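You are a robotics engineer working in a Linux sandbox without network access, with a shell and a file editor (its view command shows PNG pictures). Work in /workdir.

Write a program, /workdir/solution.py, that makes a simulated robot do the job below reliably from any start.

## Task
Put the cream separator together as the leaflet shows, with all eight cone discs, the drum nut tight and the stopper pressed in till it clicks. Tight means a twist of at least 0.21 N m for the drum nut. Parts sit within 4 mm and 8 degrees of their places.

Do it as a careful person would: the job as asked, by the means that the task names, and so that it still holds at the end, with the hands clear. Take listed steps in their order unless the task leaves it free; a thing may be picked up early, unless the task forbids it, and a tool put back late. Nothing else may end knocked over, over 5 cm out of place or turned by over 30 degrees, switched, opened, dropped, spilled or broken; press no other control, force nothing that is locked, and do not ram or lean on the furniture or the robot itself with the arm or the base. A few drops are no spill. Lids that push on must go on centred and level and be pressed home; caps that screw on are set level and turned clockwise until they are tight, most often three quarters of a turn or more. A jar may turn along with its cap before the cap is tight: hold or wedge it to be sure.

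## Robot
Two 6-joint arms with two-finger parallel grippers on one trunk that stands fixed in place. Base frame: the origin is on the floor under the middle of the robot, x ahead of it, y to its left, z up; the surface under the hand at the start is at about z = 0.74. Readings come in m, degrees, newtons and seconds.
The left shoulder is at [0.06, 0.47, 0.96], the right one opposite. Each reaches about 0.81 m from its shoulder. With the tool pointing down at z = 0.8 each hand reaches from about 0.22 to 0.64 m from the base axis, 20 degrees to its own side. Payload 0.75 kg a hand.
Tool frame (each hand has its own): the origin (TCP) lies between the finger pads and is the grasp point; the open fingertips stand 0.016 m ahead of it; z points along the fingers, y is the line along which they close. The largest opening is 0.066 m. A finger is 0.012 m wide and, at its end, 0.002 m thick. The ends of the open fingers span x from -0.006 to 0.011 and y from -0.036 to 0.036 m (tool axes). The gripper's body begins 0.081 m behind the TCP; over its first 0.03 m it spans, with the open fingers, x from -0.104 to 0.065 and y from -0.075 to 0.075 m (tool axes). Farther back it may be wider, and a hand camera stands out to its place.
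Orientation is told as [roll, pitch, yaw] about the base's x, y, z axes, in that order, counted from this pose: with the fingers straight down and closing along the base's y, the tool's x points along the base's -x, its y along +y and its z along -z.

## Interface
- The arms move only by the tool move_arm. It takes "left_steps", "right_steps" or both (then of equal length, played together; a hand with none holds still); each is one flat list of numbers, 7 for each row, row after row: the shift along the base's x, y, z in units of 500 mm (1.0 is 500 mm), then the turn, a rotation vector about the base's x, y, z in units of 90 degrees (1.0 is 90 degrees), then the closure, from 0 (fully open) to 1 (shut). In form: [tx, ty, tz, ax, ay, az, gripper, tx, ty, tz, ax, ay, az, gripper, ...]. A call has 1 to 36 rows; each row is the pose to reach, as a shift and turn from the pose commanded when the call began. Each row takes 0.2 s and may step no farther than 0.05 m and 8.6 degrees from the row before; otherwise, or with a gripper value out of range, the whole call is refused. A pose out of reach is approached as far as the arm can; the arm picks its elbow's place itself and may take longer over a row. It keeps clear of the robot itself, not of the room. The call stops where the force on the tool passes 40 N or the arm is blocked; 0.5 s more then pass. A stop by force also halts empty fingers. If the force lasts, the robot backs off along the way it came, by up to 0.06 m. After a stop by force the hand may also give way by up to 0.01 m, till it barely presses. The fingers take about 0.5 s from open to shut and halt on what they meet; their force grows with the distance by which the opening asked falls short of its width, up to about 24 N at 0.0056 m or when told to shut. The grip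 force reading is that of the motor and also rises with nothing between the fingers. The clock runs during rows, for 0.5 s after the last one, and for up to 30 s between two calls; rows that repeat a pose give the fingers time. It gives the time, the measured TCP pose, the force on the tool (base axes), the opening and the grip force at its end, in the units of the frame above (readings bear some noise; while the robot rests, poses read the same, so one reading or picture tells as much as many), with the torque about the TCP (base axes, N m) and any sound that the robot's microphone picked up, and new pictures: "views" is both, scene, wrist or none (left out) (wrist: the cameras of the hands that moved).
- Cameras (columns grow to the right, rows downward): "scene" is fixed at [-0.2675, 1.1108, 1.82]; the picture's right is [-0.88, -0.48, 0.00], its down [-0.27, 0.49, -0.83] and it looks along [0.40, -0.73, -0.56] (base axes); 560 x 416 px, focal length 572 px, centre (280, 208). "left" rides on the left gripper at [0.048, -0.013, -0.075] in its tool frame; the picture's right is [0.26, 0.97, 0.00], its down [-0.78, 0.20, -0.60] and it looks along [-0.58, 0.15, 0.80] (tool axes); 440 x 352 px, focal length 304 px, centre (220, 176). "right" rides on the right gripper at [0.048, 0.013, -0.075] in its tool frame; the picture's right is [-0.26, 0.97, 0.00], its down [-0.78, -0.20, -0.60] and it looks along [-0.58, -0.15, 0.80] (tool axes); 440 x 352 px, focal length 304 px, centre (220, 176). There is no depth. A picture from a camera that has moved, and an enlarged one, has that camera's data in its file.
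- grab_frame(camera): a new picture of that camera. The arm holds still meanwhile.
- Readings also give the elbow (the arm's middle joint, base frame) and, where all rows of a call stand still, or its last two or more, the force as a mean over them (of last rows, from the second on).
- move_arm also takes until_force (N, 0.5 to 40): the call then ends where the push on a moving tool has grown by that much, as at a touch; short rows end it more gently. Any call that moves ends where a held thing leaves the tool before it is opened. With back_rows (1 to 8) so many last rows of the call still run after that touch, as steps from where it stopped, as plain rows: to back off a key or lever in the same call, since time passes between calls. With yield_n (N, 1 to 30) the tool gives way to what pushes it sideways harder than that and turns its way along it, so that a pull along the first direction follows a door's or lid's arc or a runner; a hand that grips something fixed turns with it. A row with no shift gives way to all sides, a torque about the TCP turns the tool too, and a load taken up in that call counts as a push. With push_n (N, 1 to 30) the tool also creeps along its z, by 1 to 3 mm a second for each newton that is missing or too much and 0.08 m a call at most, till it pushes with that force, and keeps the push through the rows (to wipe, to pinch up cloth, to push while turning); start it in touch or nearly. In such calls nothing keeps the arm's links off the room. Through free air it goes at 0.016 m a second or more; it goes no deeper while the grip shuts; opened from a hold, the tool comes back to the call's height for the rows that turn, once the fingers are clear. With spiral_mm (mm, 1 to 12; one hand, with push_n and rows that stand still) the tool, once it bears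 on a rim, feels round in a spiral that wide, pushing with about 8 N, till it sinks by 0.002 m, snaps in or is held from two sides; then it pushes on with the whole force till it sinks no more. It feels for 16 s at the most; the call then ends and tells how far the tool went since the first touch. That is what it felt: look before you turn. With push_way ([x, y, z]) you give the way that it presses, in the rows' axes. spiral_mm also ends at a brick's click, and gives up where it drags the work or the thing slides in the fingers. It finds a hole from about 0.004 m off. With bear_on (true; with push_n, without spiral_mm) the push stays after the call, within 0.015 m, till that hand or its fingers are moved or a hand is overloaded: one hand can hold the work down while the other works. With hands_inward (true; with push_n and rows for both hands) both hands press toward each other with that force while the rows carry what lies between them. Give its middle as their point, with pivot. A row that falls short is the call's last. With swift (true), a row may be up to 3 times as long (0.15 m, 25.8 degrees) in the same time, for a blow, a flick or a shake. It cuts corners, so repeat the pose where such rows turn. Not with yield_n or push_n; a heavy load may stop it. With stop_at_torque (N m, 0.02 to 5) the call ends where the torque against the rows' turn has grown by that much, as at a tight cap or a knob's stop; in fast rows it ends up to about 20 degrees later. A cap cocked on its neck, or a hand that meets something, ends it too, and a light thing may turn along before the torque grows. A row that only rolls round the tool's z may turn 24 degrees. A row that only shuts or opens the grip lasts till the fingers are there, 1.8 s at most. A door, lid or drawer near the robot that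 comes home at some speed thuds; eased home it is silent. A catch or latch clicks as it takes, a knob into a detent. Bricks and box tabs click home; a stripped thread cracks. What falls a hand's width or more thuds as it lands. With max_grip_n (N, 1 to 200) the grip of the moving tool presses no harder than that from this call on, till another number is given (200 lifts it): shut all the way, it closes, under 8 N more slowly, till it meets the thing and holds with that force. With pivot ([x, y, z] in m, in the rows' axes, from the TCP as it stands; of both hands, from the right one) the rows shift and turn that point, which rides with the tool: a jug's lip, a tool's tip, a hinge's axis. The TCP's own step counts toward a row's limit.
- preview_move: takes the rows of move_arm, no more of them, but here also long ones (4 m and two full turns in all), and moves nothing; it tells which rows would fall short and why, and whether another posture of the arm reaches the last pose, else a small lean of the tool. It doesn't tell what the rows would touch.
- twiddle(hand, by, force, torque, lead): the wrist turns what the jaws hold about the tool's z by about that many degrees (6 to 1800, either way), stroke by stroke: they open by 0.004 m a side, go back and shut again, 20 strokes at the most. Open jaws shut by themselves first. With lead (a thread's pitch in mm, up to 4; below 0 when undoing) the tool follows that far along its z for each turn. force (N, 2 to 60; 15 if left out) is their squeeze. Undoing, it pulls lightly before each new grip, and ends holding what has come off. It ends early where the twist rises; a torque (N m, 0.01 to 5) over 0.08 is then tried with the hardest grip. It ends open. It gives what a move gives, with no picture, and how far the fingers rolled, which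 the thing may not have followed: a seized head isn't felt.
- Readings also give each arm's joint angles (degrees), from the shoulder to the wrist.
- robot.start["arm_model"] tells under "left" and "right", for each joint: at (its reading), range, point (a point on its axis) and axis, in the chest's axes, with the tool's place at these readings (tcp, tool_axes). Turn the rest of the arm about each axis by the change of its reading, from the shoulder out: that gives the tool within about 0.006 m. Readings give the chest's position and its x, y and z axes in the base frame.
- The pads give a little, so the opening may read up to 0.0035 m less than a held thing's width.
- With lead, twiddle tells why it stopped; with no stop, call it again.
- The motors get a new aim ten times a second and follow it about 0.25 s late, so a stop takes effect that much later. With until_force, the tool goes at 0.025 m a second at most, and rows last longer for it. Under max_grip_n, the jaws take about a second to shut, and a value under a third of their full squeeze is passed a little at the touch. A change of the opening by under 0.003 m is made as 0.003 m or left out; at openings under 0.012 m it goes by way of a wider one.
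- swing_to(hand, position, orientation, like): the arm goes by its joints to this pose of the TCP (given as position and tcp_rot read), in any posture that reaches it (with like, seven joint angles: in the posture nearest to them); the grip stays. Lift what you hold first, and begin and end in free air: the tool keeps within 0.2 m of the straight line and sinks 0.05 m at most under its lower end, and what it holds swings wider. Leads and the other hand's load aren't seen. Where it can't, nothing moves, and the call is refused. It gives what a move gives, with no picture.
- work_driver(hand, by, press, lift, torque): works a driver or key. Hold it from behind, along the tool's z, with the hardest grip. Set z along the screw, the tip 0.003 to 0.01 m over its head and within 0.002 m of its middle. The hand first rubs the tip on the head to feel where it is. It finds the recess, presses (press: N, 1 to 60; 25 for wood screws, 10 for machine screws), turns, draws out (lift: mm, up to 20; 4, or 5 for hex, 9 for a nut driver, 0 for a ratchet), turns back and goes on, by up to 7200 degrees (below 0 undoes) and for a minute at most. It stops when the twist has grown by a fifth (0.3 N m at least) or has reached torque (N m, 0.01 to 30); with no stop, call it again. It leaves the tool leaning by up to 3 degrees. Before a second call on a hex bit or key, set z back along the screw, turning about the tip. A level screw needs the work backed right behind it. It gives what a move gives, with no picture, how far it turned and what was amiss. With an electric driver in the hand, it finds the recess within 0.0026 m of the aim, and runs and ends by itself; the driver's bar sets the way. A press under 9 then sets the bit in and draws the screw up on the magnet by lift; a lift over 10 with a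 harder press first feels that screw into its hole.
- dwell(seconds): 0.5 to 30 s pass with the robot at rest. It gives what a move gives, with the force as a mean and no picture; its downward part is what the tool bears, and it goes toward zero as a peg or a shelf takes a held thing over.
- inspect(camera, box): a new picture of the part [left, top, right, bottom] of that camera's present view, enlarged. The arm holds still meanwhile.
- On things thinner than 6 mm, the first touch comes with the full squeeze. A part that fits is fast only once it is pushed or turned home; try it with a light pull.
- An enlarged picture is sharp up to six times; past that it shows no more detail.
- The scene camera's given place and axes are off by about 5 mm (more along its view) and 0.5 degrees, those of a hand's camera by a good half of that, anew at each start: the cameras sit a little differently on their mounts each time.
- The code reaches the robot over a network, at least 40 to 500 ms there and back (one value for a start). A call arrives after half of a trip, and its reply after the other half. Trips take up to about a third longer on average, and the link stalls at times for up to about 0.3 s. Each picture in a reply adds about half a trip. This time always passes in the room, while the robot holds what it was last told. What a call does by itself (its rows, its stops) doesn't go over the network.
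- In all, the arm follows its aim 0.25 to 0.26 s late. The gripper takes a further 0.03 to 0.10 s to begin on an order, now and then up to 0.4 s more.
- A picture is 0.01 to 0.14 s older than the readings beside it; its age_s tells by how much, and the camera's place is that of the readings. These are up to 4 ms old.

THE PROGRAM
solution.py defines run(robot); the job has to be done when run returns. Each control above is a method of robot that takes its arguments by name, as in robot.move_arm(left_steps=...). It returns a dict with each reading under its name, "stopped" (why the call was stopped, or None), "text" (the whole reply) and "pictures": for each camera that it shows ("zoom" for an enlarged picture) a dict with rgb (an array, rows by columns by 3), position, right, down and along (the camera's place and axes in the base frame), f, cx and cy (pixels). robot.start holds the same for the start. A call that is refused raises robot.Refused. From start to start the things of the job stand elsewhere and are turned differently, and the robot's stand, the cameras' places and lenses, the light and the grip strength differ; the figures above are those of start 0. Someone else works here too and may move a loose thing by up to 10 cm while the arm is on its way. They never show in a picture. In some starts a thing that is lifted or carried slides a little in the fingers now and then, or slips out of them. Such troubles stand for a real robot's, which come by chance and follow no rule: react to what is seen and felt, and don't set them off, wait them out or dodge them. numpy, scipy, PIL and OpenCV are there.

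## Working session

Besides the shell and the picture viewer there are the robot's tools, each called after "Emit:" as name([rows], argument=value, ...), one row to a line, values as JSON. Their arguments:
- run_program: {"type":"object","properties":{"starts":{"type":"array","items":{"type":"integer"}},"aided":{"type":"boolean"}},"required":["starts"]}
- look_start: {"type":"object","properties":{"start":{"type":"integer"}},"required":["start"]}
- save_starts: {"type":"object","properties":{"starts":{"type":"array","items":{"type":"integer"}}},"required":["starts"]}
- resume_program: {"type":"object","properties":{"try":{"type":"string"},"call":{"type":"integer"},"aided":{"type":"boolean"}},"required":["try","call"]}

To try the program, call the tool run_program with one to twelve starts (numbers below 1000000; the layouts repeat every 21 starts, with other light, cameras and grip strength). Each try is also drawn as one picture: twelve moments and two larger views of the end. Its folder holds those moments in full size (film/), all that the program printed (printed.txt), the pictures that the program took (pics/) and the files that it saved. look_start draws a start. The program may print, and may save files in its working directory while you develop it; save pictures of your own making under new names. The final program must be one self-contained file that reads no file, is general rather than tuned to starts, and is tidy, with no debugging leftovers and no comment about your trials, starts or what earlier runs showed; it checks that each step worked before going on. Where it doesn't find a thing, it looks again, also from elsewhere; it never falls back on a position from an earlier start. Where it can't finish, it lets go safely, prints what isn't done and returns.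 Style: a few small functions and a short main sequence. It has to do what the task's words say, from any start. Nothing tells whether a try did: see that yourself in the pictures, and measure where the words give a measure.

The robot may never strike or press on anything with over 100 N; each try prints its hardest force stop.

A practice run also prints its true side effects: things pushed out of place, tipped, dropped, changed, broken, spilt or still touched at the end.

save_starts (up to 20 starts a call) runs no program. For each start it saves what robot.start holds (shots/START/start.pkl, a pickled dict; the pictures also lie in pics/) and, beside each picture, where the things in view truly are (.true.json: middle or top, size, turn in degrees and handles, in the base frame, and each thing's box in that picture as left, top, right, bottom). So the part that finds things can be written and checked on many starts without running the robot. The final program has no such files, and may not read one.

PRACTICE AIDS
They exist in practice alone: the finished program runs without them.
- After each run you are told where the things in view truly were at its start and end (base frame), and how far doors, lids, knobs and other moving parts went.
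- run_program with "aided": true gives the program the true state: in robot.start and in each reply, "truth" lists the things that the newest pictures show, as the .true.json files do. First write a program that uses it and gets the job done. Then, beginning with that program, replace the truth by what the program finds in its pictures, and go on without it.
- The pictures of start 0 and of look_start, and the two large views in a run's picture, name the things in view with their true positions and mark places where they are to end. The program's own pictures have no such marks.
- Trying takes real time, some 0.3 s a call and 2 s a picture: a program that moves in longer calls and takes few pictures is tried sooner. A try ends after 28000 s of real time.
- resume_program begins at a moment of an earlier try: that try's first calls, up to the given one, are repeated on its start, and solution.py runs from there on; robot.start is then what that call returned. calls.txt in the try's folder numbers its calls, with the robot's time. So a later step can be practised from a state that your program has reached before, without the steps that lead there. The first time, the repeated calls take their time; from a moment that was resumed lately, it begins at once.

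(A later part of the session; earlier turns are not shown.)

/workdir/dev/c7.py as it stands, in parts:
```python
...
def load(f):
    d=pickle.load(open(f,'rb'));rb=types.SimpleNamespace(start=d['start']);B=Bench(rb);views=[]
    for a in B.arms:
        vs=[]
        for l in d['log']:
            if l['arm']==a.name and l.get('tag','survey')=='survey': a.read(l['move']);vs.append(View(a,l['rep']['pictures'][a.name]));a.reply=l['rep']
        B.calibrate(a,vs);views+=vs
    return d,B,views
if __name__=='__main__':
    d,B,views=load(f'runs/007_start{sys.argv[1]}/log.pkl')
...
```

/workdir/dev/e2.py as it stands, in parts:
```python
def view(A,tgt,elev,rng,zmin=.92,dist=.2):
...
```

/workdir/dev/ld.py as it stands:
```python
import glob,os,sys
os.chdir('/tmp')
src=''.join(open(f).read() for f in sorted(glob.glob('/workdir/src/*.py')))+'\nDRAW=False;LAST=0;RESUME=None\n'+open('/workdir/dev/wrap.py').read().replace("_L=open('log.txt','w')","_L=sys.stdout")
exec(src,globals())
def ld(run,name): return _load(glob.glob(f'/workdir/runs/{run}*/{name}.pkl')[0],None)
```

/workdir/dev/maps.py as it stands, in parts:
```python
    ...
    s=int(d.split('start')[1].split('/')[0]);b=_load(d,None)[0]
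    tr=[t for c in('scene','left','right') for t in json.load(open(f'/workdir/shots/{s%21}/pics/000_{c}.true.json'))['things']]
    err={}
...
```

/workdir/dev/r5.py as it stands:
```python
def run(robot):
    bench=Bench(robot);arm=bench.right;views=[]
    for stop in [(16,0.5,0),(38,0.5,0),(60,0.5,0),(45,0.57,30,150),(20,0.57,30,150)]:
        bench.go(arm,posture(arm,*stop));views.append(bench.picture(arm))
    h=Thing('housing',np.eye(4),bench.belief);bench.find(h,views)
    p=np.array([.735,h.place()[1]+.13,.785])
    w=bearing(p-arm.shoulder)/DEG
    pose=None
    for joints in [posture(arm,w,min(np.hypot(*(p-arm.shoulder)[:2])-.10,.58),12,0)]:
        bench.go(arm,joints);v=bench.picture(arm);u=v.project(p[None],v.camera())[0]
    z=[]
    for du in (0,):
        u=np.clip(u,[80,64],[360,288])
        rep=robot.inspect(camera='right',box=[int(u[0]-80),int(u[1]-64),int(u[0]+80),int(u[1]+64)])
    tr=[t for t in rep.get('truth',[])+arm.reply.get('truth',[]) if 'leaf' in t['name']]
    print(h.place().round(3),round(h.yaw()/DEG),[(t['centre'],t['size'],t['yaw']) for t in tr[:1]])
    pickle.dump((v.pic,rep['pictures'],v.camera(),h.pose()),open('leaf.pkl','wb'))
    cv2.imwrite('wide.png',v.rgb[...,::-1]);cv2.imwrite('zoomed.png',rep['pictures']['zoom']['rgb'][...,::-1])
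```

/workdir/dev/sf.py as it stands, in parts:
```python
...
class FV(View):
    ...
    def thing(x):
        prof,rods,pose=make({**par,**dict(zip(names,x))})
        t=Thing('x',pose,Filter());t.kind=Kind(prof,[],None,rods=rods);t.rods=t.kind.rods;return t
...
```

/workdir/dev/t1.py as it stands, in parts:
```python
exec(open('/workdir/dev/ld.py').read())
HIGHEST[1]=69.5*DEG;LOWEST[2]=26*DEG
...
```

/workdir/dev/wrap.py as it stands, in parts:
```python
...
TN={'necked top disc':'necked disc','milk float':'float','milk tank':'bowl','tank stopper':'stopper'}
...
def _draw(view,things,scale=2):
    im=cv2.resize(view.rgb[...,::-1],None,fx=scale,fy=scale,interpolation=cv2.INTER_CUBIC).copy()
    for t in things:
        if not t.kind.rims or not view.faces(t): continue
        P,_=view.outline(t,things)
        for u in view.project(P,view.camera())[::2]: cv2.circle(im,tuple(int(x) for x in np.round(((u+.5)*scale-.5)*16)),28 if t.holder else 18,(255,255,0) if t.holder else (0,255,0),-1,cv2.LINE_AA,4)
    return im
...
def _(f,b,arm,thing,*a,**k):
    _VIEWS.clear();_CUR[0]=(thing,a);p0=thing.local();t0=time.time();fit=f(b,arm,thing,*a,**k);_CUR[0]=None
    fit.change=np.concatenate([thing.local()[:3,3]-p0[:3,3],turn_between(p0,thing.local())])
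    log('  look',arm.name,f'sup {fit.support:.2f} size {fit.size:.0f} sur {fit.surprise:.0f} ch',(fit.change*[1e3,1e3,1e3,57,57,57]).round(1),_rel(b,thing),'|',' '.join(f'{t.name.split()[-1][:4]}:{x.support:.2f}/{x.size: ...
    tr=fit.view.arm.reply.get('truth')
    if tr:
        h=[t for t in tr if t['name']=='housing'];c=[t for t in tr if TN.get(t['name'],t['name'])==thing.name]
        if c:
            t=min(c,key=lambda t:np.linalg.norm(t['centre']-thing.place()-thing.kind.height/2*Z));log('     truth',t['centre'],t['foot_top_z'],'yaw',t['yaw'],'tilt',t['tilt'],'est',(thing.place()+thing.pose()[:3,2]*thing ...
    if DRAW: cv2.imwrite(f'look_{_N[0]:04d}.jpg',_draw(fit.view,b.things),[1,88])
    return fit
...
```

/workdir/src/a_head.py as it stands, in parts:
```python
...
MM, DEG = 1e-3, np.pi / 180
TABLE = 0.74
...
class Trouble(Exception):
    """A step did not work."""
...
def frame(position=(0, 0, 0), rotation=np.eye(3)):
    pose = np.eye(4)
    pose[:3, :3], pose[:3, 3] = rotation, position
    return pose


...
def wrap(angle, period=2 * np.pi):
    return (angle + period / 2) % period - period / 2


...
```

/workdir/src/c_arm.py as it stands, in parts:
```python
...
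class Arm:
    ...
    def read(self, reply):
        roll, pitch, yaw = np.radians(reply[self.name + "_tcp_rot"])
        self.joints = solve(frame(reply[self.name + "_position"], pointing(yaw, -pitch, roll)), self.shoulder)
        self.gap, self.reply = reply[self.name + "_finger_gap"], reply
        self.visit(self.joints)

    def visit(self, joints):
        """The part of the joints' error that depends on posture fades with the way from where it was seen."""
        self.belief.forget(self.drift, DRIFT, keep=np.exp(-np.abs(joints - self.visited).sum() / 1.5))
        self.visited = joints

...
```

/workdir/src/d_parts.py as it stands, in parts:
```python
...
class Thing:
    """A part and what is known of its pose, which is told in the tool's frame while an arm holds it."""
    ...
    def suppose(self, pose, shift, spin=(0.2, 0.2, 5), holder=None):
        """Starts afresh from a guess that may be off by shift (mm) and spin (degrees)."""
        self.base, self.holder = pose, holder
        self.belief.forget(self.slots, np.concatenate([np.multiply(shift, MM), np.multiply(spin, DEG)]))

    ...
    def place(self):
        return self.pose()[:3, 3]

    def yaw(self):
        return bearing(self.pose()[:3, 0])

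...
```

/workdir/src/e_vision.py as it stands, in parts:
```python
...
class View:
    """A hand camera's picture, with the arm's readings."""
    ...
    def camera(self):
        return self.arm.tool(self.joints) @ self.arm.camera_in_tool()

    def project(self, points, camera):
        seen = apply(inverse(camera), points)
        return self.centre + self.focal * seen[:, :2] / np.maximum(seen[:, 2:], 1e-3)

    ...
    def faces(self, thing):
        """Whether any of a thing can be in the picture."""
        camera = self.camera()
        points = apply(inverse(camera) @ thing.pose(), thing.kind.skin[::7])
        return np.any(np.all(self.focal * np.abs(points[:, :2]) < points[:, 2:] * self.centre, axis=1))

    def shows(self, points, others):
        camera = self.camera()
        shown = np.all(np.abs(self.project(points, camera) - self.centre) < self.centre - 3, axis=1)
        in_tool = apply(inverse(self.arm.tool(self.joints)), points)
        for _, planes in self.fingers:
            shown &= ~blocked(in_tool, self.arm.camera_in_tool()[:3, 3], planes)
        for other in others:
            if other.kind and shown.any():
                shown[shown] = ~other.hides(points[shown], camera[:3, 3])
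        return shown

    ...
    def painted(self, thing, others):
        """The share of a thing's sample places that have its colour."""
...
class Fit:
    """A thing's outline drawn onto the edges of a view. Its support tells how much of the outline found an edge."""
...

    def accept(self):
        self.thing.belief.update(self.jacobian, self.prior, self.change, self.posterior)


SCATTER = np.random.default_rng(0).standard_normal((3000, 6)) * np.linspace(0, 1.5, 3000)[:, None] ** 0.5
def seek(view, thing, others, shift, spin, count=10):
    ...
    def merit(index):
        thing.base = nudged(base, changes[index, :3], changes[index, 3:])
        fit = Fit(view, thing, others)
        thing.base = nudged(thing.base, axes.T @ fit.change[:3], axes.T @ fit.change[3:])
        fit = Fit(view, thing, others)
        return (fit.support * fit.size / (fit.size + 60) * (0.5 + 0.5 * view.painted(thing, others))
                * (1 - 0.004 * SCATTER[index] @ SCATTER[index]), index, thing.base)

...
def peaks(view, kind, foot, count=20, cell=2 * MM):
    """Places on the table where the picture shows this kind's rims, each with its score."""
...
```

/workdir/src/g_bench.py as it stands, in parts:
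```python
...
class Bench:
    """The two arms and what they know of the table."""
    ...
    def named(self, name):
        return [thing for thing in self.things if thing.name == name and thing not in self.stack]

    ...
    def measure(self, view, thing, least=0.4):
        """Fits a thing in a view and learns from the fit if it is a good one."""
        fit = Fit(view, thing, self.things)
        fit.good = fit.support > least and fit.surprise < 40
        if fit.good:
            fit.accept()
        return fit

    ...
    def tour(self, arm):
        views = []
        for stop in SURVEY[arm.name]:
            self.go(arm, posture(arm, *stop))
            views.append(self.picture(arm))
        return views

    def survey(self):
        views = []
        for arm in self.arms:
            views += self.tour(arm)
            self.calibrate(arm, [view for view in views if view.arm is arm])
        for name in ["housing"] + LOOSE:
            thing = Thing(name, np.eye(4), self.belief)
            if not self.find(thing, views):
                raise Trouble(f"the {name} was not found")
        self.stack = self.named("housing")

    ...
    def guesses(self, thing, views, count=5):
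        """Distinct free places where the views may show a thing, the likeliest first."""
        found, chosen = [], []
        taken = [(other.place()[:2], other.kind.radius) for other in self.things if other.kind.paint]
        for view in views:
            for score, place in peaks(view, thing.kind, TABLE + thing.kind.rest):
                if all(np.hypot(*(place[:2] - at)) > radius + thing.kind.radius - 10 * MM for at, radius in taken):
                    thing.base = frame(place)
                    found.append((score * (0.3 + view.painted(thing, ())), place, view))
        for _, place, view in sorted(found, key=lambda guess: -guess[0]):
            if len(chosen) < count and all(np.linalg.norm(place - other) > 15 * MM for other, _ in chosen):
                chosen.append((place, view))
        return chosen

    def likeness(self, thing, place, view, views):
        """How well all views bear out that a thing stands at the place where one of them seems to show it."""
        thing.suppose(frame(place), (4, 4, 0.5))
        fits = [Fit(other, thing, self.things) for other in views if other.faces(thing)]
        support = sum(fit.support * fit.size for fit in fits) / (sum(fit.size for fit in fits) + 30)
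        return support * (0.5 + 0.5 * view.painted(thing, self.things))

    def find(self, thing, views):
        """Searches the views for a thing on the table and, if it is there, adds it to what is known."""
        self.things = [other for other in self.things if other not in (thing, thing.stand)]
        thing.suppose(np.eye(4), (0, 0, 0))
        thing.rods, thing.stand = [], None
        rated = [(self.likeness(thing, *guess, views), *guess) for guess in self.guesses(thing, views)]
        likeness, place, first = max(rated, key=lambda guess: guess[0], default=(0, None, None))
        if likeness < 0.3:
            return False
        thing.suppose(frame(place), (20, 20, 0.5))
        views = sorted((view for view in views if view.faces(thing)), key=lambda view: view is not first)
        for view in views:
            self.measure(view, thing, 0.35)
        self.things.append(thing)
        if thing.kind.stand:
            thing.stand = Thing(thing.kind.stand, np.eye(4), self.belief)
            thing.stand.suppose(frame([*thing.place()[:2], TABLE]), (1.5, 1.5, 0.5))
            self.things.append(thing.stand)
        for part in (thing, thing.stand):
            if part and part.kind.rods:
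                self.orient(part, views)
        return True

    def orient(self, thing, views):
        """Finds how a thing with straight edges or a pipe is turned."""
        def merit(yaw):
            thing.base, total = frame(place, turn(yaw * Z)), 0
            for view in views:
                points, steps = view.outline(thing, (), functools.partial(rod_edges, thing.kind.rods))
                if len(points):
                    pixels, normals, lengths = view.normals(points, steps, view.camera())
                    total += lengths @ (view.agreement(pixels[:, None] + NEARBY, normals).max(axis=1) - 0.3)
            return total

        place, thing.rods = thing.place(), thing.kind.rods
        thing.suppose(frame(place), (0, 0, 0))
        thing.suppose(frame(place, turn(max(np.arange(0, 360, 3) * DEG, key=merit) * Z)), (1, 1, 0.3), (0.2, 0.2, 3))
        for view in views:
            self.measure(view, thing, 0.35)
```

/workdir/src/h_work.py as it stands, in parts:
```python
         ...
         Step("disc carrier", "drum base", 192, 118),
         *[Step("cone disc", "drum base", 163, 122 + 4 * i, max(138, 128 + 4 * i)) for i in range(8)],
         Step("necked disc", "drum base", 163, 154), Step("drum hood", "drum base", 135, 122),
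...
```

```bash
cd /workdir; cat > dev/sv.py <<'E'
exec(open('/workdir/dev/ld.py').read())
import json
class FR:
    def __init__(s,start): s.start=start
def replay(tr,verbose=True):
    d=glob.glob(f'/workdir/runs/{tr}*')[0];start,tour=pickle.load(open(d+'/tour.pkl','rb'))
    b=Bench(FR(start))
    def tour_(arm):
        vs=[]
        for n,j,pic in tour:
            if n==arm.name:
                arm.joints=j;arm.visit(j);arm.reply={'pictures':{n:pic}};vs.append(View(arm,pic))
        b.allviews=getattr(b,'allviews',[])+vs
        return vs
    b.tour=tour_
    L=[];f0=Bench.likeness;f1=Bench.find
    def lk(s,thing,place,view,views):
        r=f0(s,thing,place,view,views);L.append((r,place));return r
    out=[]
    def fd(s,thing,views):
        L.clear();r=f1(s,thing,views);l=sorted(L,key=lambda x:-x[0]);out.append((thing.name,l[:5]));return r
    b.likeness=lambda *a:lk(b,*a);b.find=lambda *a:fd(b,*a)
    def nosearch(t): raise Trouble('not found '+t.name)
    b.search=nosearch
    try: b.survey()
    except Trouble as e: print(tr,e)
    return b,out,int(d.split('start')[-1])
if __name__=='__main__':
  for tr in sys.argv[1:]:
    t0=time.time();b,out,s=replay(tr)
    truth=[t for c in('scene','left','right') for t in json.load(open(f'/workdir/shots/{s%21}/pics/000_{c}.true.json'))['things']]
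    err={}
    for t in truth:
        n=TN.get(t['name'],t['name']);c=b.named(n)
        if c and 'spout' not in n: err[n]=max(err.get(n,0),min(np.hypot(*(x.place()[:2]-t['centre'][:2])) for x in c))
        if c and 'spout' in n: err[n+' yaw']=abs(wrap(c[0].yaw()-t['yaw']*DEG))/DEG/1000
    w=max(err,key=err.get)
    print(tr,' '.join(f"{n.split()[-1][:4]} {l[0][0]:.2f}"+(f"/{l[1][0]:.2f}" if len(l)>1 and n!='cone disc' else '') for n,l in out if l).replace('0.','.').replace('disc .','.'),f'| {w} {err[w]*1000:.1f} {time.time()-t0:.0f}s',flush=True)
E
export OMP_NUM_THREADS=1 OPENBLAS_NUM_THREADS=1
(python3 dev/sv.py 023_start3 023_start4 028_start{22,23,26,27,28,29,30,31} > /tmp/d1.txt &
python3 dev/sv.py 028_start32 029_start{33,34,35,36,37,38,39,40} > /tmp/d2.txt; wait); cat /tmp/d1.txt /tmp/d2.txt
```

```text
023_start3 hous .60/.53 bowl .50/.21 spou .55/.17 spou .65/.22 cham .56/.22 base .59/.18 hood .71/.21 ring .70/.10 carr .58/.34 .77/.17 .68 .65 .65 .65 .64 .64 .64 .63 floa .82/.42 stop .51/.14 nut .70/.10 | necked disc 5.7 37s
023_start4 hous .58/.57 bowl .49/.20 spou .51/.24 spou .66/.20 cham .57/.26 base .58/.23 hood .71/.18 ring .71/.09 carr .58/.37 .73/.20 .67 .66 .65 .64 .63 .61 .60 .60 floa .83/.61 stop .52/.18 nut .70/.26 | cone disc 5.7 35s
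028_start22 the cone disc was not found
028_start22 hous .54/.51 bowl .41/.35 spou .38/.22 spou .41/.40 cham .39/.18 base .37/.27 hood .54/.35 ring .52/.34 carr .31/.30 .71/.56 .61 .57 .54 .58 .54 .48 .42 .27 | disc carrier 504.8 31s
028_start23 hous .49/.47 bowl .48/.26 spou .58/.24 spou .66/.21 cham .55/.20 base .58/.21 hood .65/.23 ring .61/.21 carr .53/.41 .71/.25 .75 .73 .72 .71 .71 .70 .67 .66 floa .81/.16 stop .42/.11 nut .74/.30 | float chamber 7.1 34s
028_start26 hous .57/.52 bowl .52/.11 spou .47/.32 spou .64/.61 cham .52/.20 base .58/.23 hood .71/.20 ring .66/.11 carr .57/.35 .74/.17 .64 .63 .63 .63 .63 .62 .61 .61 floa .83/.28 stop .56/.28 nut .73/.09 | cone disc 2.6 34s
028_start27 hous .60/.52 bowl .45/.23 spou .47/.42 spou .64/.21 cham .50/.19 base .54/.21 hood .69/.26 ring .64/.13 carr .53/.34 .76/.19 .67 .67 .69 .66 .66 .65 .64 .63 floa .81/.40 stop .51/.44 nut .71/.31 | cone disc 5.1 33s
028_start28 hous .53/.52 bowl .51/.18 spou .50/.13 spou .62/.20 cham .51/.16 base .54/.21 hood .67/.27 ring .62/.08 carr .52/.36 .73/.28 .67 .66 .66 .69 .65 .63 .62 .61 floa .74/.21 stop .51/.20 nut .71/.35 | cone disc 4.3 33s
028_start29 hous .67/.58 bowl .51/.11 spou .54/.13 spou .66/.53 cham .56/.20 base .61/.15 hood .73/.23 ring .65/.09 carr .45/.29 .77/.46 .65 .65 .65 .68 .65 .61 .60 .58 floa .85/.52 stop .47/.14 nut .69/.28 | disc carrier 1.9 34s
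028_start30 the stopper was not found
028_start30 hous .68/.60 bowl .48/.16 spou .54/.27 spou .70/.68 cham .59/.21 base .62/.21 hood .69/.23 ring .72/.10 carr .58/.34 .77/.39 .67 .67 .66 .67 .66 .65 .65 .64 floa .84/.18 stop .22/.20 | disc carrier 7.6 33s
028_start31 hous .57/.51 bowl .51/.14 spou .56/.13 spou .68/.36 cham .61/.19 base .64/.18 hood .70/.21 ring .71/.09 carr .61/.34 .73/.29 .69 .68 .67 .67 .67 .66 .65 .63 floa .79/.52 stop .43/.18 nut .63/.28 | float 8.3 33s
028_start32 hous .59/.58 bowl .60/.24 spou .54/.26 spou .71/.61 cham .59/.23 base .65/.17 hood .77/.22 ring .74/.15 carr .60/.36 .75/.29 .72 .71 .69 .69 .69 .68 .68 .68 floa .82/.41 stop .58/.22 nut .82/.25 | float chamber 4.7 37s
029_start33 hous .51/.42 bowl .45/.20 spou .53/.21 spou .67/.66 cham .60/.21 base .60/.26 hood .73/.25 ring .74/.09 carr .64/.35 .77/.19 .71 .70 .70 .71 .70 .69 .69 .69 floa .83/.67 stop .43/.25 nut .75/.13 | drum hood 9.9 35s
029_start34 hous .52/.52 bowl .54/.11 spou .52/.23 spou .60/.20 cham .52/.20 base .55/.20 hood .71/.21 ring .72/.23 carr .50/.35 .77/.19 .70 .70 .68 .71 .67 .67 .66 .65 floa .72/.70 stop .45/.13 nut .71/.14 | float chamber 4.9 34s
029_start35 hous .65/.57 bowl .50/.18 spou .59/.27 spou .71/.25 cham .56/.21 base .61/.20 hood .74/.20 ring .70/.10 carr .54/.33 .78/.18 .69 .67 .69 .67 .66 .65 .64 .63 floa .82/.12 stop .58/.13 nut .74/.33 | float chamber 5.8 34s
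029_start36 hous .54/.44 bowl .49/.10 spou .53/.21 spou .61/.49 cham .50/.18 base .55/.20 hood .63/.22 ring .62/.07 carr .61/.40 .78/.31 .69 .68 .68 .66 .64 .64 .63 .62 floa .76/.30 stop .39/.13 nut .54/.15 | cone disc 4.8 34s
029_start37 hous .56/.50 bowl .49/.27 spou .55/.22 spou .64/.53 cham .54/.21 base .61/.18 hood .68/.23 ring .65/.09 carr .51/.41 .77/.33 .73 .71 .70 .72 .70 .69 .69 .65 floa .80/.76 stop .50/.13 nut .75/.20 | float chamber 9.1 34s
029_start38 hous .51/.30 bowl .41/.20 spou .50/.35 spou .61/.57 cham .50/.21 base .50/.40 hood .74/.27 ring .60/.10 carr .62/.35 .59/.21 .77 .68 .68 .67 .67 .67 .66 .62 floa .82/.15 stop .42/.17 nut .61/.13 | drum hood 5.2 34s
029_start39 hous .55/.46 bowl .50/.19 spou .54/.26 spou .63/.26 cham .53/.24 base .57/.16 hood .65/.21 ring .67/.23 carr .56/.39 .67/.20 .72 .70 .68 .68 .67 .66 .63 .63 floa .79/.49 stop .45/.14 nut .66/.22 | cone disc 6.3 35s
029_start40 hous .64/.58 bowl .51/.34 spou .47/.23 spou .67/.30 cham .54/.26 base .54/.17 hood .64/.17 ring .67/.09 carr .54/.32 .74/.18 .63 .62 .60 .59 .58 .58 .58 .58 floa .81/.12 stop .54/.23 nut .76/.27 | float chamber 3.6 35s
```

```bash
cd /workdir; cat > dev/t1.py <<'E'
__name__='x';exec(open('/workdir/dev/sv.py').read())
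b,out,s=replay('028_start22')
for a in b.arms: print(a.name,b.belief.mean[a.zero]/DEG,b.belief.mean[a.mount]*[1e3,1e3,1e3,57,57,57],b.belief.mean[a.sag]/DEG)
for n,l in out[:3]: print(n,[(round(r,2),p.round(3).tolist()) for r,p in l[:3]])
for t,f in _VIEWS[:26]: print(t.name,b.allviews.index(f.view) if f.view in b.allviews else '-',f'{f.support:.2f} {f.size:.0f} {f.surprise:.0f}',f.good,f.change*[1e3,1e3,1e3,57,57,57])
ims=[cv2.resize(_draw(v,b.things,2),None,fx=.5,fy=.5,interpolation=cv2.INTER_AREA) for v in b.allviews[:16]]
cv2.imwrite('/workdir/dev/m.png',np.vstack([np.hstack(ims[i:i+4]) for i in range(0,16,4)]))
E
python3 dev/t1.py
```

```text
028_start22 the cone disc was not found
right [-0.  -0.3 -0.  -3.5  0.7  1.8] [ 4.3  2.3 -5.7  0.2  0.1 -0.1] [0.  0.  0.  0.  0.1 0. ]
left [-2.   0.5 -0.2  3.2 -1.7  1.3] [ 2.7 -1.4 -2.2 -0.1  0.1  0. ] [ 0. -0.  0. -0.  0.  0.]
housing [(np.float64(0.54), [0.514, -0.297, 0.74]), (np.float64(0.51), [0.541, -0.286, 0.74]), (np.float64(0.47), [0.511, -0.272, 0.74])]
bowl [(np.float64(0.41), [0.653, -0.81, 0.74]), (np.float64(0.35), [0.634, -0.796, 0.74]), (np.float64(0.08), [0.3, -0.224, 0.74])]
skim milk spout [(np.float64(0.38), [0.347, -0.544, 0.74]), (np.float64(0.22), [0.378, -0.551, 0.74]), (np.float64(0.19), [0.325, -0.751, 0.74])]
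finger - 0.98 72 2 True [-2.6  1.5 -2.2  0.   0.1  0. ]
finger - 0.99 72 5 True [ 1.2 -1.9 -5.1 -0.2 -0.  -0.2]
finger - 0.98 72 0 True [-0.  0. -0.  0.  0. -0.]
finger - 0.99 72 0 True [ 0.  -0.  -0.  -0.1  0.  -0.1]
finger - 0.94 72 1 True [-0.5  1.6 -1.2  0.1 -0.   0.1]
finger - 0.98 72 1 True [-0.2 -0.2 -2.2 -0.1 -0.   0. ]
finger - 0.98 72 0 True [ 0.   0.  -0.1  0.  -0.1  0.1]
finger - 0.98 72 0 True [-0. -0. -0. -0. -0. -0.]
housing 7 0.85 533 1 True [ 1.1  3.6  1.7  1.9 -0.1 -0.1]
housing 0 0.36 64 17 True [-17.5  -5.9 -18.7   0.9   2.   -0.4]
housing 1 0.19 736 24 False [-1.1  9.3  1.5 -0.1  0.5 -0.1]
housing 2 0.19 1376 21 False [-9.7 14.7 -7.2  0.5  1.7 -0. ]
housing 3 0.00 0 0 False [0. 0. 0. 0. 0. 0.]
housing 8 0.17 655 10 False [ 8.1  0.2  1.3 -0.3  0.6 -0.9]
housing 10 0.12 953 11 False [15.7 -9.8  5.6 -1.3 -0.2 -1.9]
housing 11 0.31 943 12 False [  7.4 -10.    0.2  -1.2   0.2  -2.4]
housing 12 0.00 0 0 False [0. 0. 0. 0. 0. 0.]
housing 16 0.39 1017 2 True [  9.9  33.5 -18.4   2.3   1.4   3.1]
housing 17 0.41 482 13 True [  5.5 -12.9  10.5  -1.2   0.9  -4.3]
housing 7 0.70 680 1 True [ 0.5 -0.2  0.8 -0.4 -0.2 -0. ]
housing 0 0.30 130 3 False [-2.8 -3.  -3.  -0.1  0.3 -0.1]
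housing 1 0.18 824 8 False [1.4 7.5 0.6 0.1 0.3 0.3]
housing 2 0.15 1464 14 False [-4.3 10.7 -1.2  0.4  0.6  0.1]
housing 3 0.00 0 0 False [0. 0. 0. 0. 0. 0.]
housing 8 0.12 790 16 False [ 6.8  6.1  1.1  0.2 -0.5  0.4]
housing 10 0.11 1069 14 False [13.5 -1.2  2.8 -0.4 -0.9 -0.1]
```

View /workdir/dev/m.png

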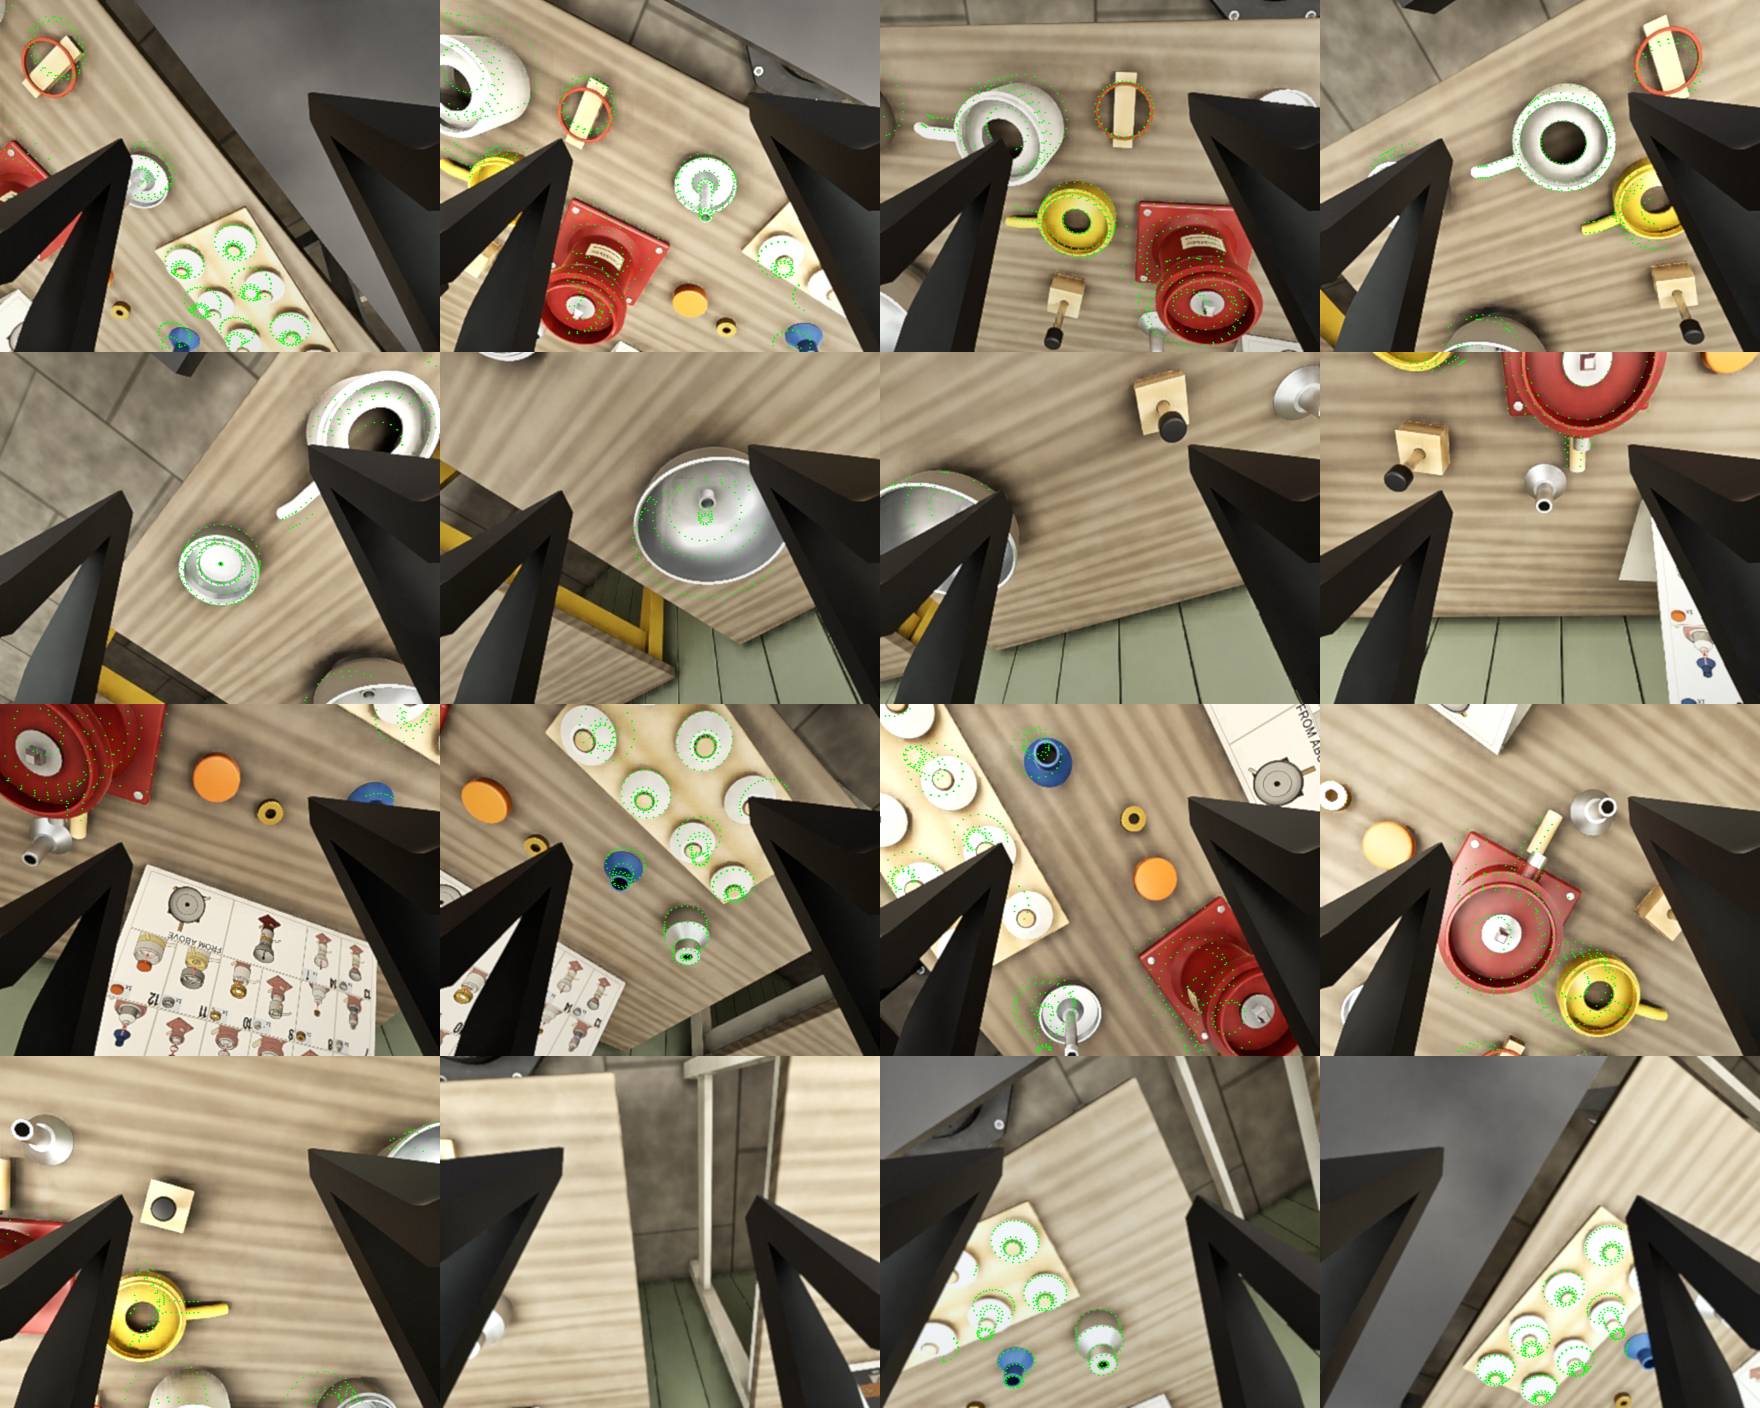

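```bash
cd /workdir; python3 - <<'E'
p='src/g_bench.py';s=open(p).read()
a=s.index("    def likeness(");b=s.index("    def orient(")
s=s[:a]+'''    def likeness(self, thing, place, view, views):
        """How well all views bear out that a thing stands at the place where one of them seems to show it."""
        thing.suppose(frame(place), (4, 4, 0.5))
        if thing.stand:
            thing.stand.suppose(frame([*place[:2], TABLE]), (1.5, 1.5, 0.5))
        fits = [Fit(other, thing, [*self.things, thing.stand]) for other in views if other.faces(thing)]
        support = sum(fit.support * fit.size for fit in fits) / (sum(fit.size for fit in fits) + 30)
        return support * (0.5 + 0.5 * view.painted(thing, self.things))

    def find(self, thing, views):
        """Searches the views for a thing on the table and, if it is there, adds it to what is known."""
        self.things = [other for other in self.things if other not in (thing, thing.stand)]
        thing.suppose(np.eye(4), (0, 0, 0))
        thing.rods, thing.stand = [], thing.kind.stand and Thing(thing.kind.stand, np.eye(4), self.belief)
        rated = [(self.likeness(thing, *guess, views), *guess) for guess in self.guesses(thing, views)]
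        likeness, place, first = max(rated, key=lambda guess: guess[0], default=(0, None, None))
        if likeness < 0.3:
            return False
        self.likeness(thing, place, first, ())
        self.things += [part for part in (thing, thing.stand) if part]
        thing.suppose(frame(place), (20, 20, 0.5))
        views = [view for view in views if view.faces(thing) and view is not first]
        self.measure(first, thing)
        self.measure_all(views, thing)
        if thing.stand:
            thing.stand.suppose(frame([*thing.place()[:2], TABLE]), (1.5, 1.5, 0.5))
        for part in (thing, thing.stand):
            if part and part.kind.rods:
                self.orient(part, [first, *views])
        return True

    def measure_all(self, views, thing):
        """Learns from several views of a thing, the clearest first."""
        clarity = {view: Fit(view, thing, self.things).clarity() for view in views}
        while clarity:
            fit = Fit(max(clarity, key=clarity.get), thing, self.things)
            clarity[fit.view] = fit.clarity()
            if clarity[fit.view] == max(clarity.values()) and clarity.pop(fit.view) > 0.15 and fit.good():
                fit.accept()

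'''+s[b:]
s=s.replace('''        for view in views:
            self.measure(view, thing, 0.35)
''','''        self.measure_all(views, thing)
''')
s=s.replace('''        """Fits a thing in a view and learns from the fit if it is a good one."""
        fit = Fit(view, thing, self.things)
        fit.good = fit.support > least and fit.surprise < 40
        if fit.good:
''','''        """Fits a thing in a view and learns from the fit if it is a good one."""
        fit = Fit(view, thing, self.things)
        if fit.good(least):
''')
open(p,'w').write(s)
p='src/e_vision.py';s=open(p).read()
s=s.replace('''    def accept(self):''','''    def clarity(self):
        return self.support * self.size / (self.size + 100)

    def good(self, least=0.4):
        return self.support > least and self.surprise < 40

    def accept(self):''')
s=s.replace("            if other.kind and shown.any():","            if other and other.kind and shown.any():")
s=s.replace("return (fit.support * fit.size / (fit.size + 60) * (0.5 + 0.5 * view.painted(thing, others))\n                * (1 - 0.004 * SCATTER[index] @ SCATTER[index]), index, thing.base)","likeness = fit.clarity() * (0.5 + 0.5 * view.painted(thing, others))\n        return likeness * (1 - 0.004 * SCATTER[index] @ SCATTER[index]), index, thing.base")
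open(p,'w').write(s)
import re
p='src/h_work.py';s=open(p).read();s=s.replace(").good:",").good():");open(p,'w').write(s)
p='dev/wrap.py';s=open(p).read();s=s.replace("not x.good)","not x.good(.5))");open(p,'w').write(s)
E
cat > dev/t1.py <<'E'
__name__='x';exec(open('/workdir/dev/sv.py').read())
for tr in ('028_start22','028_start30'):
  b,out,s=replay(tr)
  print(' '.join(f"{n.split()[-1][:4]} {l[0][0]:.2f}" for n,l in out if l))
  for n,l in out:
    if n=='stopper': print(n,[(round(r,2),p.round(3).tolist()) for r,p in l[:5]])
ims=[cv2.resize(_draw(v,b.things,2),None,fx=.5,fy=.5,interpolation=cv2.INTER_AREA) for v in [b.allviews[i] for i in (2,3,6,7,8,11,12,16)]]
cv2.imwrite('/workdir/dev/m.png',np.vstack([np.hstack(ims[i:i+4]) for i in range(0,8,4)]))
E
python3 dev/t1.py
```

```text
hous 0.54 bowl 0.55 spou 0.47 spou 0.65 cham 0.55 base 0.56 hood 0.63 ring 0.65 carr 0.48 disc 0.73 disc 0.62 disc 0.62 disc 0.62 disc 0.64 disc 0.61 disc 0.59 disc 0.59 disc 0.56 floa 0.76 stop 0.67 nut 0.70
stopper [(np.float64(0.67), [0.619, -0.493, 0.745]), (np.float64(0.44), [0.602, -0.492, 0.745]), (np.float64(0.16), [0.444, 0.039, 0.745]), (np.float64(0.12), [0.412, -0.345, 0.745]), (np.float64(0.12), [0.449, 0.094, 0.745])]
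028_start30 the stopper was not found
hous 0.68 bowl 0.48 spou 0.56 spou 0.71 cham 0.59 base 0.62 hood 0.69 ring 0.71 carr 0.58 disc 0.77 disc 0.68 disc 0.68 disc 0.66 disc 0.68 disc 0.66 disc 0.66 disc 0.66 disc 0.65 floa 0.84 stop 0.26
stopper [(np.float64(0.26), [0.536, 0.014, 0.745]), (np.float64(0.2), [0.532, -0.29, 0.745]), (np.float64(0.18), [0.47, -0.27, 0.745]), (np.float64(0.15), [0.523, 0.032, 0.745]), (np.float64(0.12), [0.537, -0.03, 0.745])]
```

View /workdir/dev/m.png

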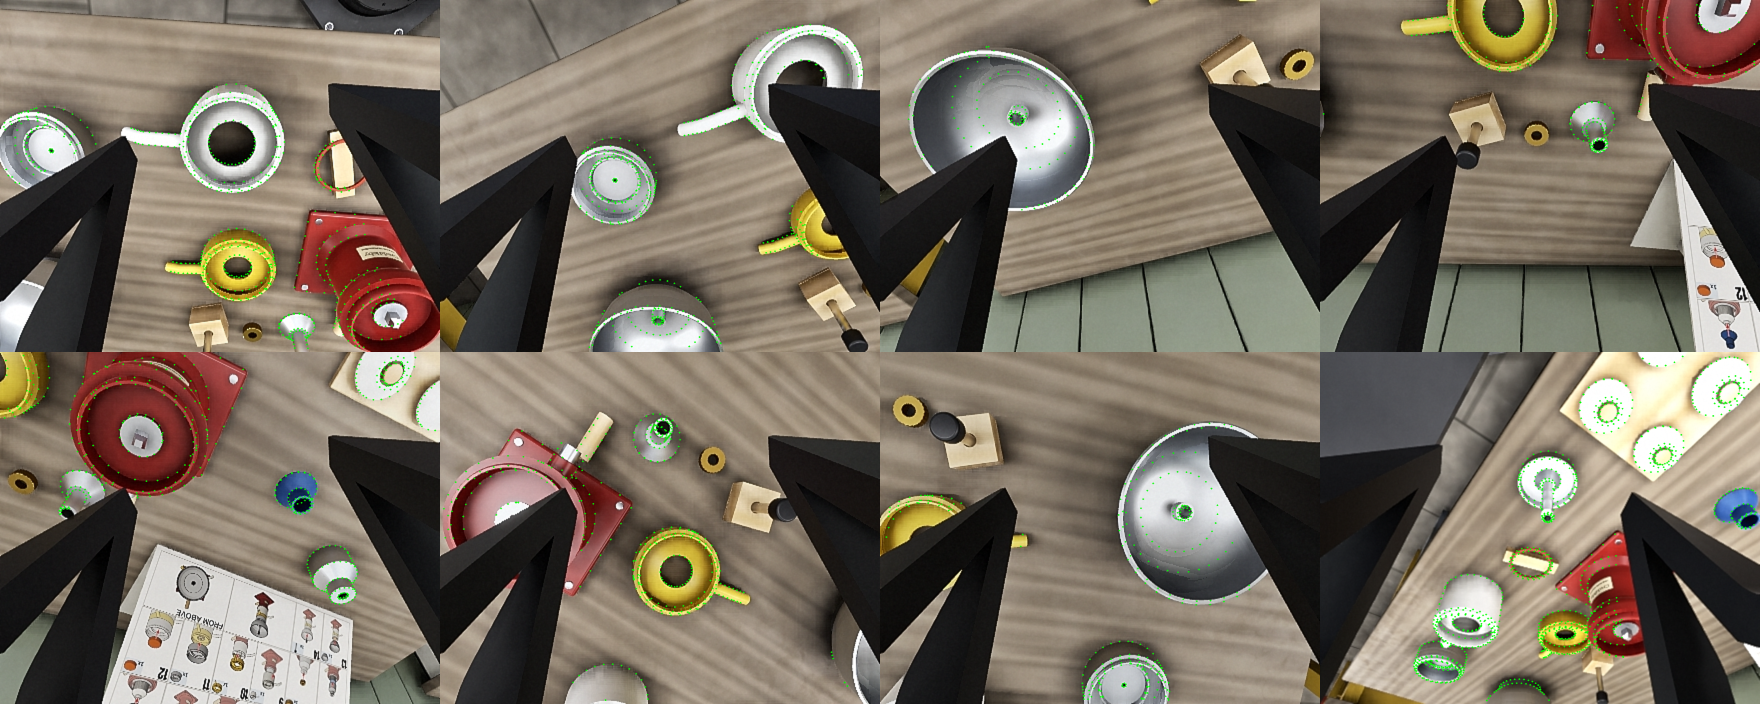

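```bash
cd /workdir; cat > dev/t1.py <<'E'
__name__='x';exec(open('/workdir/dev/sv.py').read())
b,out,s=replay('028_start30')
t=Thing('stopper',np.eye(4),b.belief)
for i in (3,7,11,12):
    v=b.allviews[i]
    for r,(sc,p) in enumerate(peaks(v,t.kind,TABLE+t.kind.rest,count=200)):
        t.base=frame(p)
        if np.hypot(p[0]-.67,p[1]+.39)<.04 or r<2:
            px=v.project((p+.1*Z)[None],v.camera())[0];print(i,r,round(sc,2),p.round(3).tolist(),v.painted(t,()),px,v.rgb[int(px[1]),int(px[0])])
print([(round(float(v.painted(t,())),2),p.round(2).tolist()) for p,v in b.guesses(t,b.allviews,12) if not t.__setattr__('base',frame(p))])
E
python3 dev/t1.py
```

```text
028_start30 the stopper was not found
3 0 0.4 [0.364, -0.462, 0.745] 0.0 [300.1 129.8] [112 100  85]
3 1 0.39 [0.592, -0.59, 0.745] 0.0 [251.5 334.8] [247 249 250]
7 0 0.85 [0.644, -0.336, 0.745] 0.4166666666666667 [215.2 135.5] [26 18 11]
7 1 0.64 [0.62, -0.29, 0.745] 0.0 [265.8 113.7] [215 218 220]
7 2 0.62 [0.674, -0.404, 0.745] 1.0 [147.9 159.8] [34 35 37]
7 4 0.55 [0.664, -0.402, 0.745] 1.0 [148.7 151.6] [53 52 53]
7 5 0.45 [0.642, -0.39, 0.745] 0.0 [158.7 132.5] [155 132  93]
7 28 0.25 [0.676, -0.382, 0.745] 0.0 [169.7 161.8] [130 115  98]
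7 30 0.25 [0.696, -0.408, 0.745] 0.0 [146.6 176.8] [142 129 110]
7 33 0.25 [0.654, -0.358, 0.745] 0.0 [192.6 143.9] [124 111  94]
7 118 0.17 [0.674, -0.426, 0.745] 0.5 [126.2 159.4] [15 13 13]
11 0 0.89 [0.672, -0.317, 0.745] 0.5 [273.4 107.8] [28 24 20]
11 1 0.83 [0.568, -0.343, 0.745] 0.75 [236.2 215.3] [93 78 60]
11 5 0.4 [0.648, -0.391, 0.745] 0.0 [320.9 171.5] [220 199 149]
11 10 0.34 [0.644, -0.365, 0.745] 0.0 [297.6 160.6] [225 205 161]
11 11 0.34 [0.664, -0.375, 0.745] 0.0 [317.  148.8] [205 184 144]
11 35 0.24 [0.67, -0.397, 0.745] 1.0 [337.9 155.9] [57 55 57]
11 47 0.22 [0.668, -0.363, 0.745] 0.0 [309.6 138.5] [226 210 178]
12 0 0.88 [0.681, -0.377, 0.745] 0.5 [27.4 59. ] [10  3  0]
12 1 0.65 [0.673, -0.407, 0.745] 1.0 [65.3 75.7] [62 64 67]
12 6 0.35 [0.651, -0.417, 0.745] 0.0 [ 75.2 104.5] [214 198 163]
12 11 0.3 [0.697, -0.405, 0.745] 0.0 [65.7 45.5] [140 128 113]
12 27 0.23 [0.649, -0.385, 0.745] 0.0 [ 34.3 100.4] [163 150 133]
12 39 0.2 [0.651, -0.371, 0.745] 0.0 [16.2 95. ] [164 151 135]
[(1.0, [0.47, -0.27, 0.74]), (1.0, [0.53, -0.29, 0.74]), (1.0, [0.54, 0.01, 0.74]), (1.0, [0.54, -0.03, 0.74]), (1.0, [0.52, 0.03, 0.74]), (1.0, [0.67, -0.41, 0.74]), (0.54, [0.68, -0.38, 0.74]), (1.0, [0.57, 0.05, 0.74]), (0.5, [0.67, -0.32, 0.74]), (0.5, [0.64, -0.34, 0.74]), (1.0, [0.19, -0.08, 0.74]), (1.0, [0.5, 0.02, 0.74])]
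```

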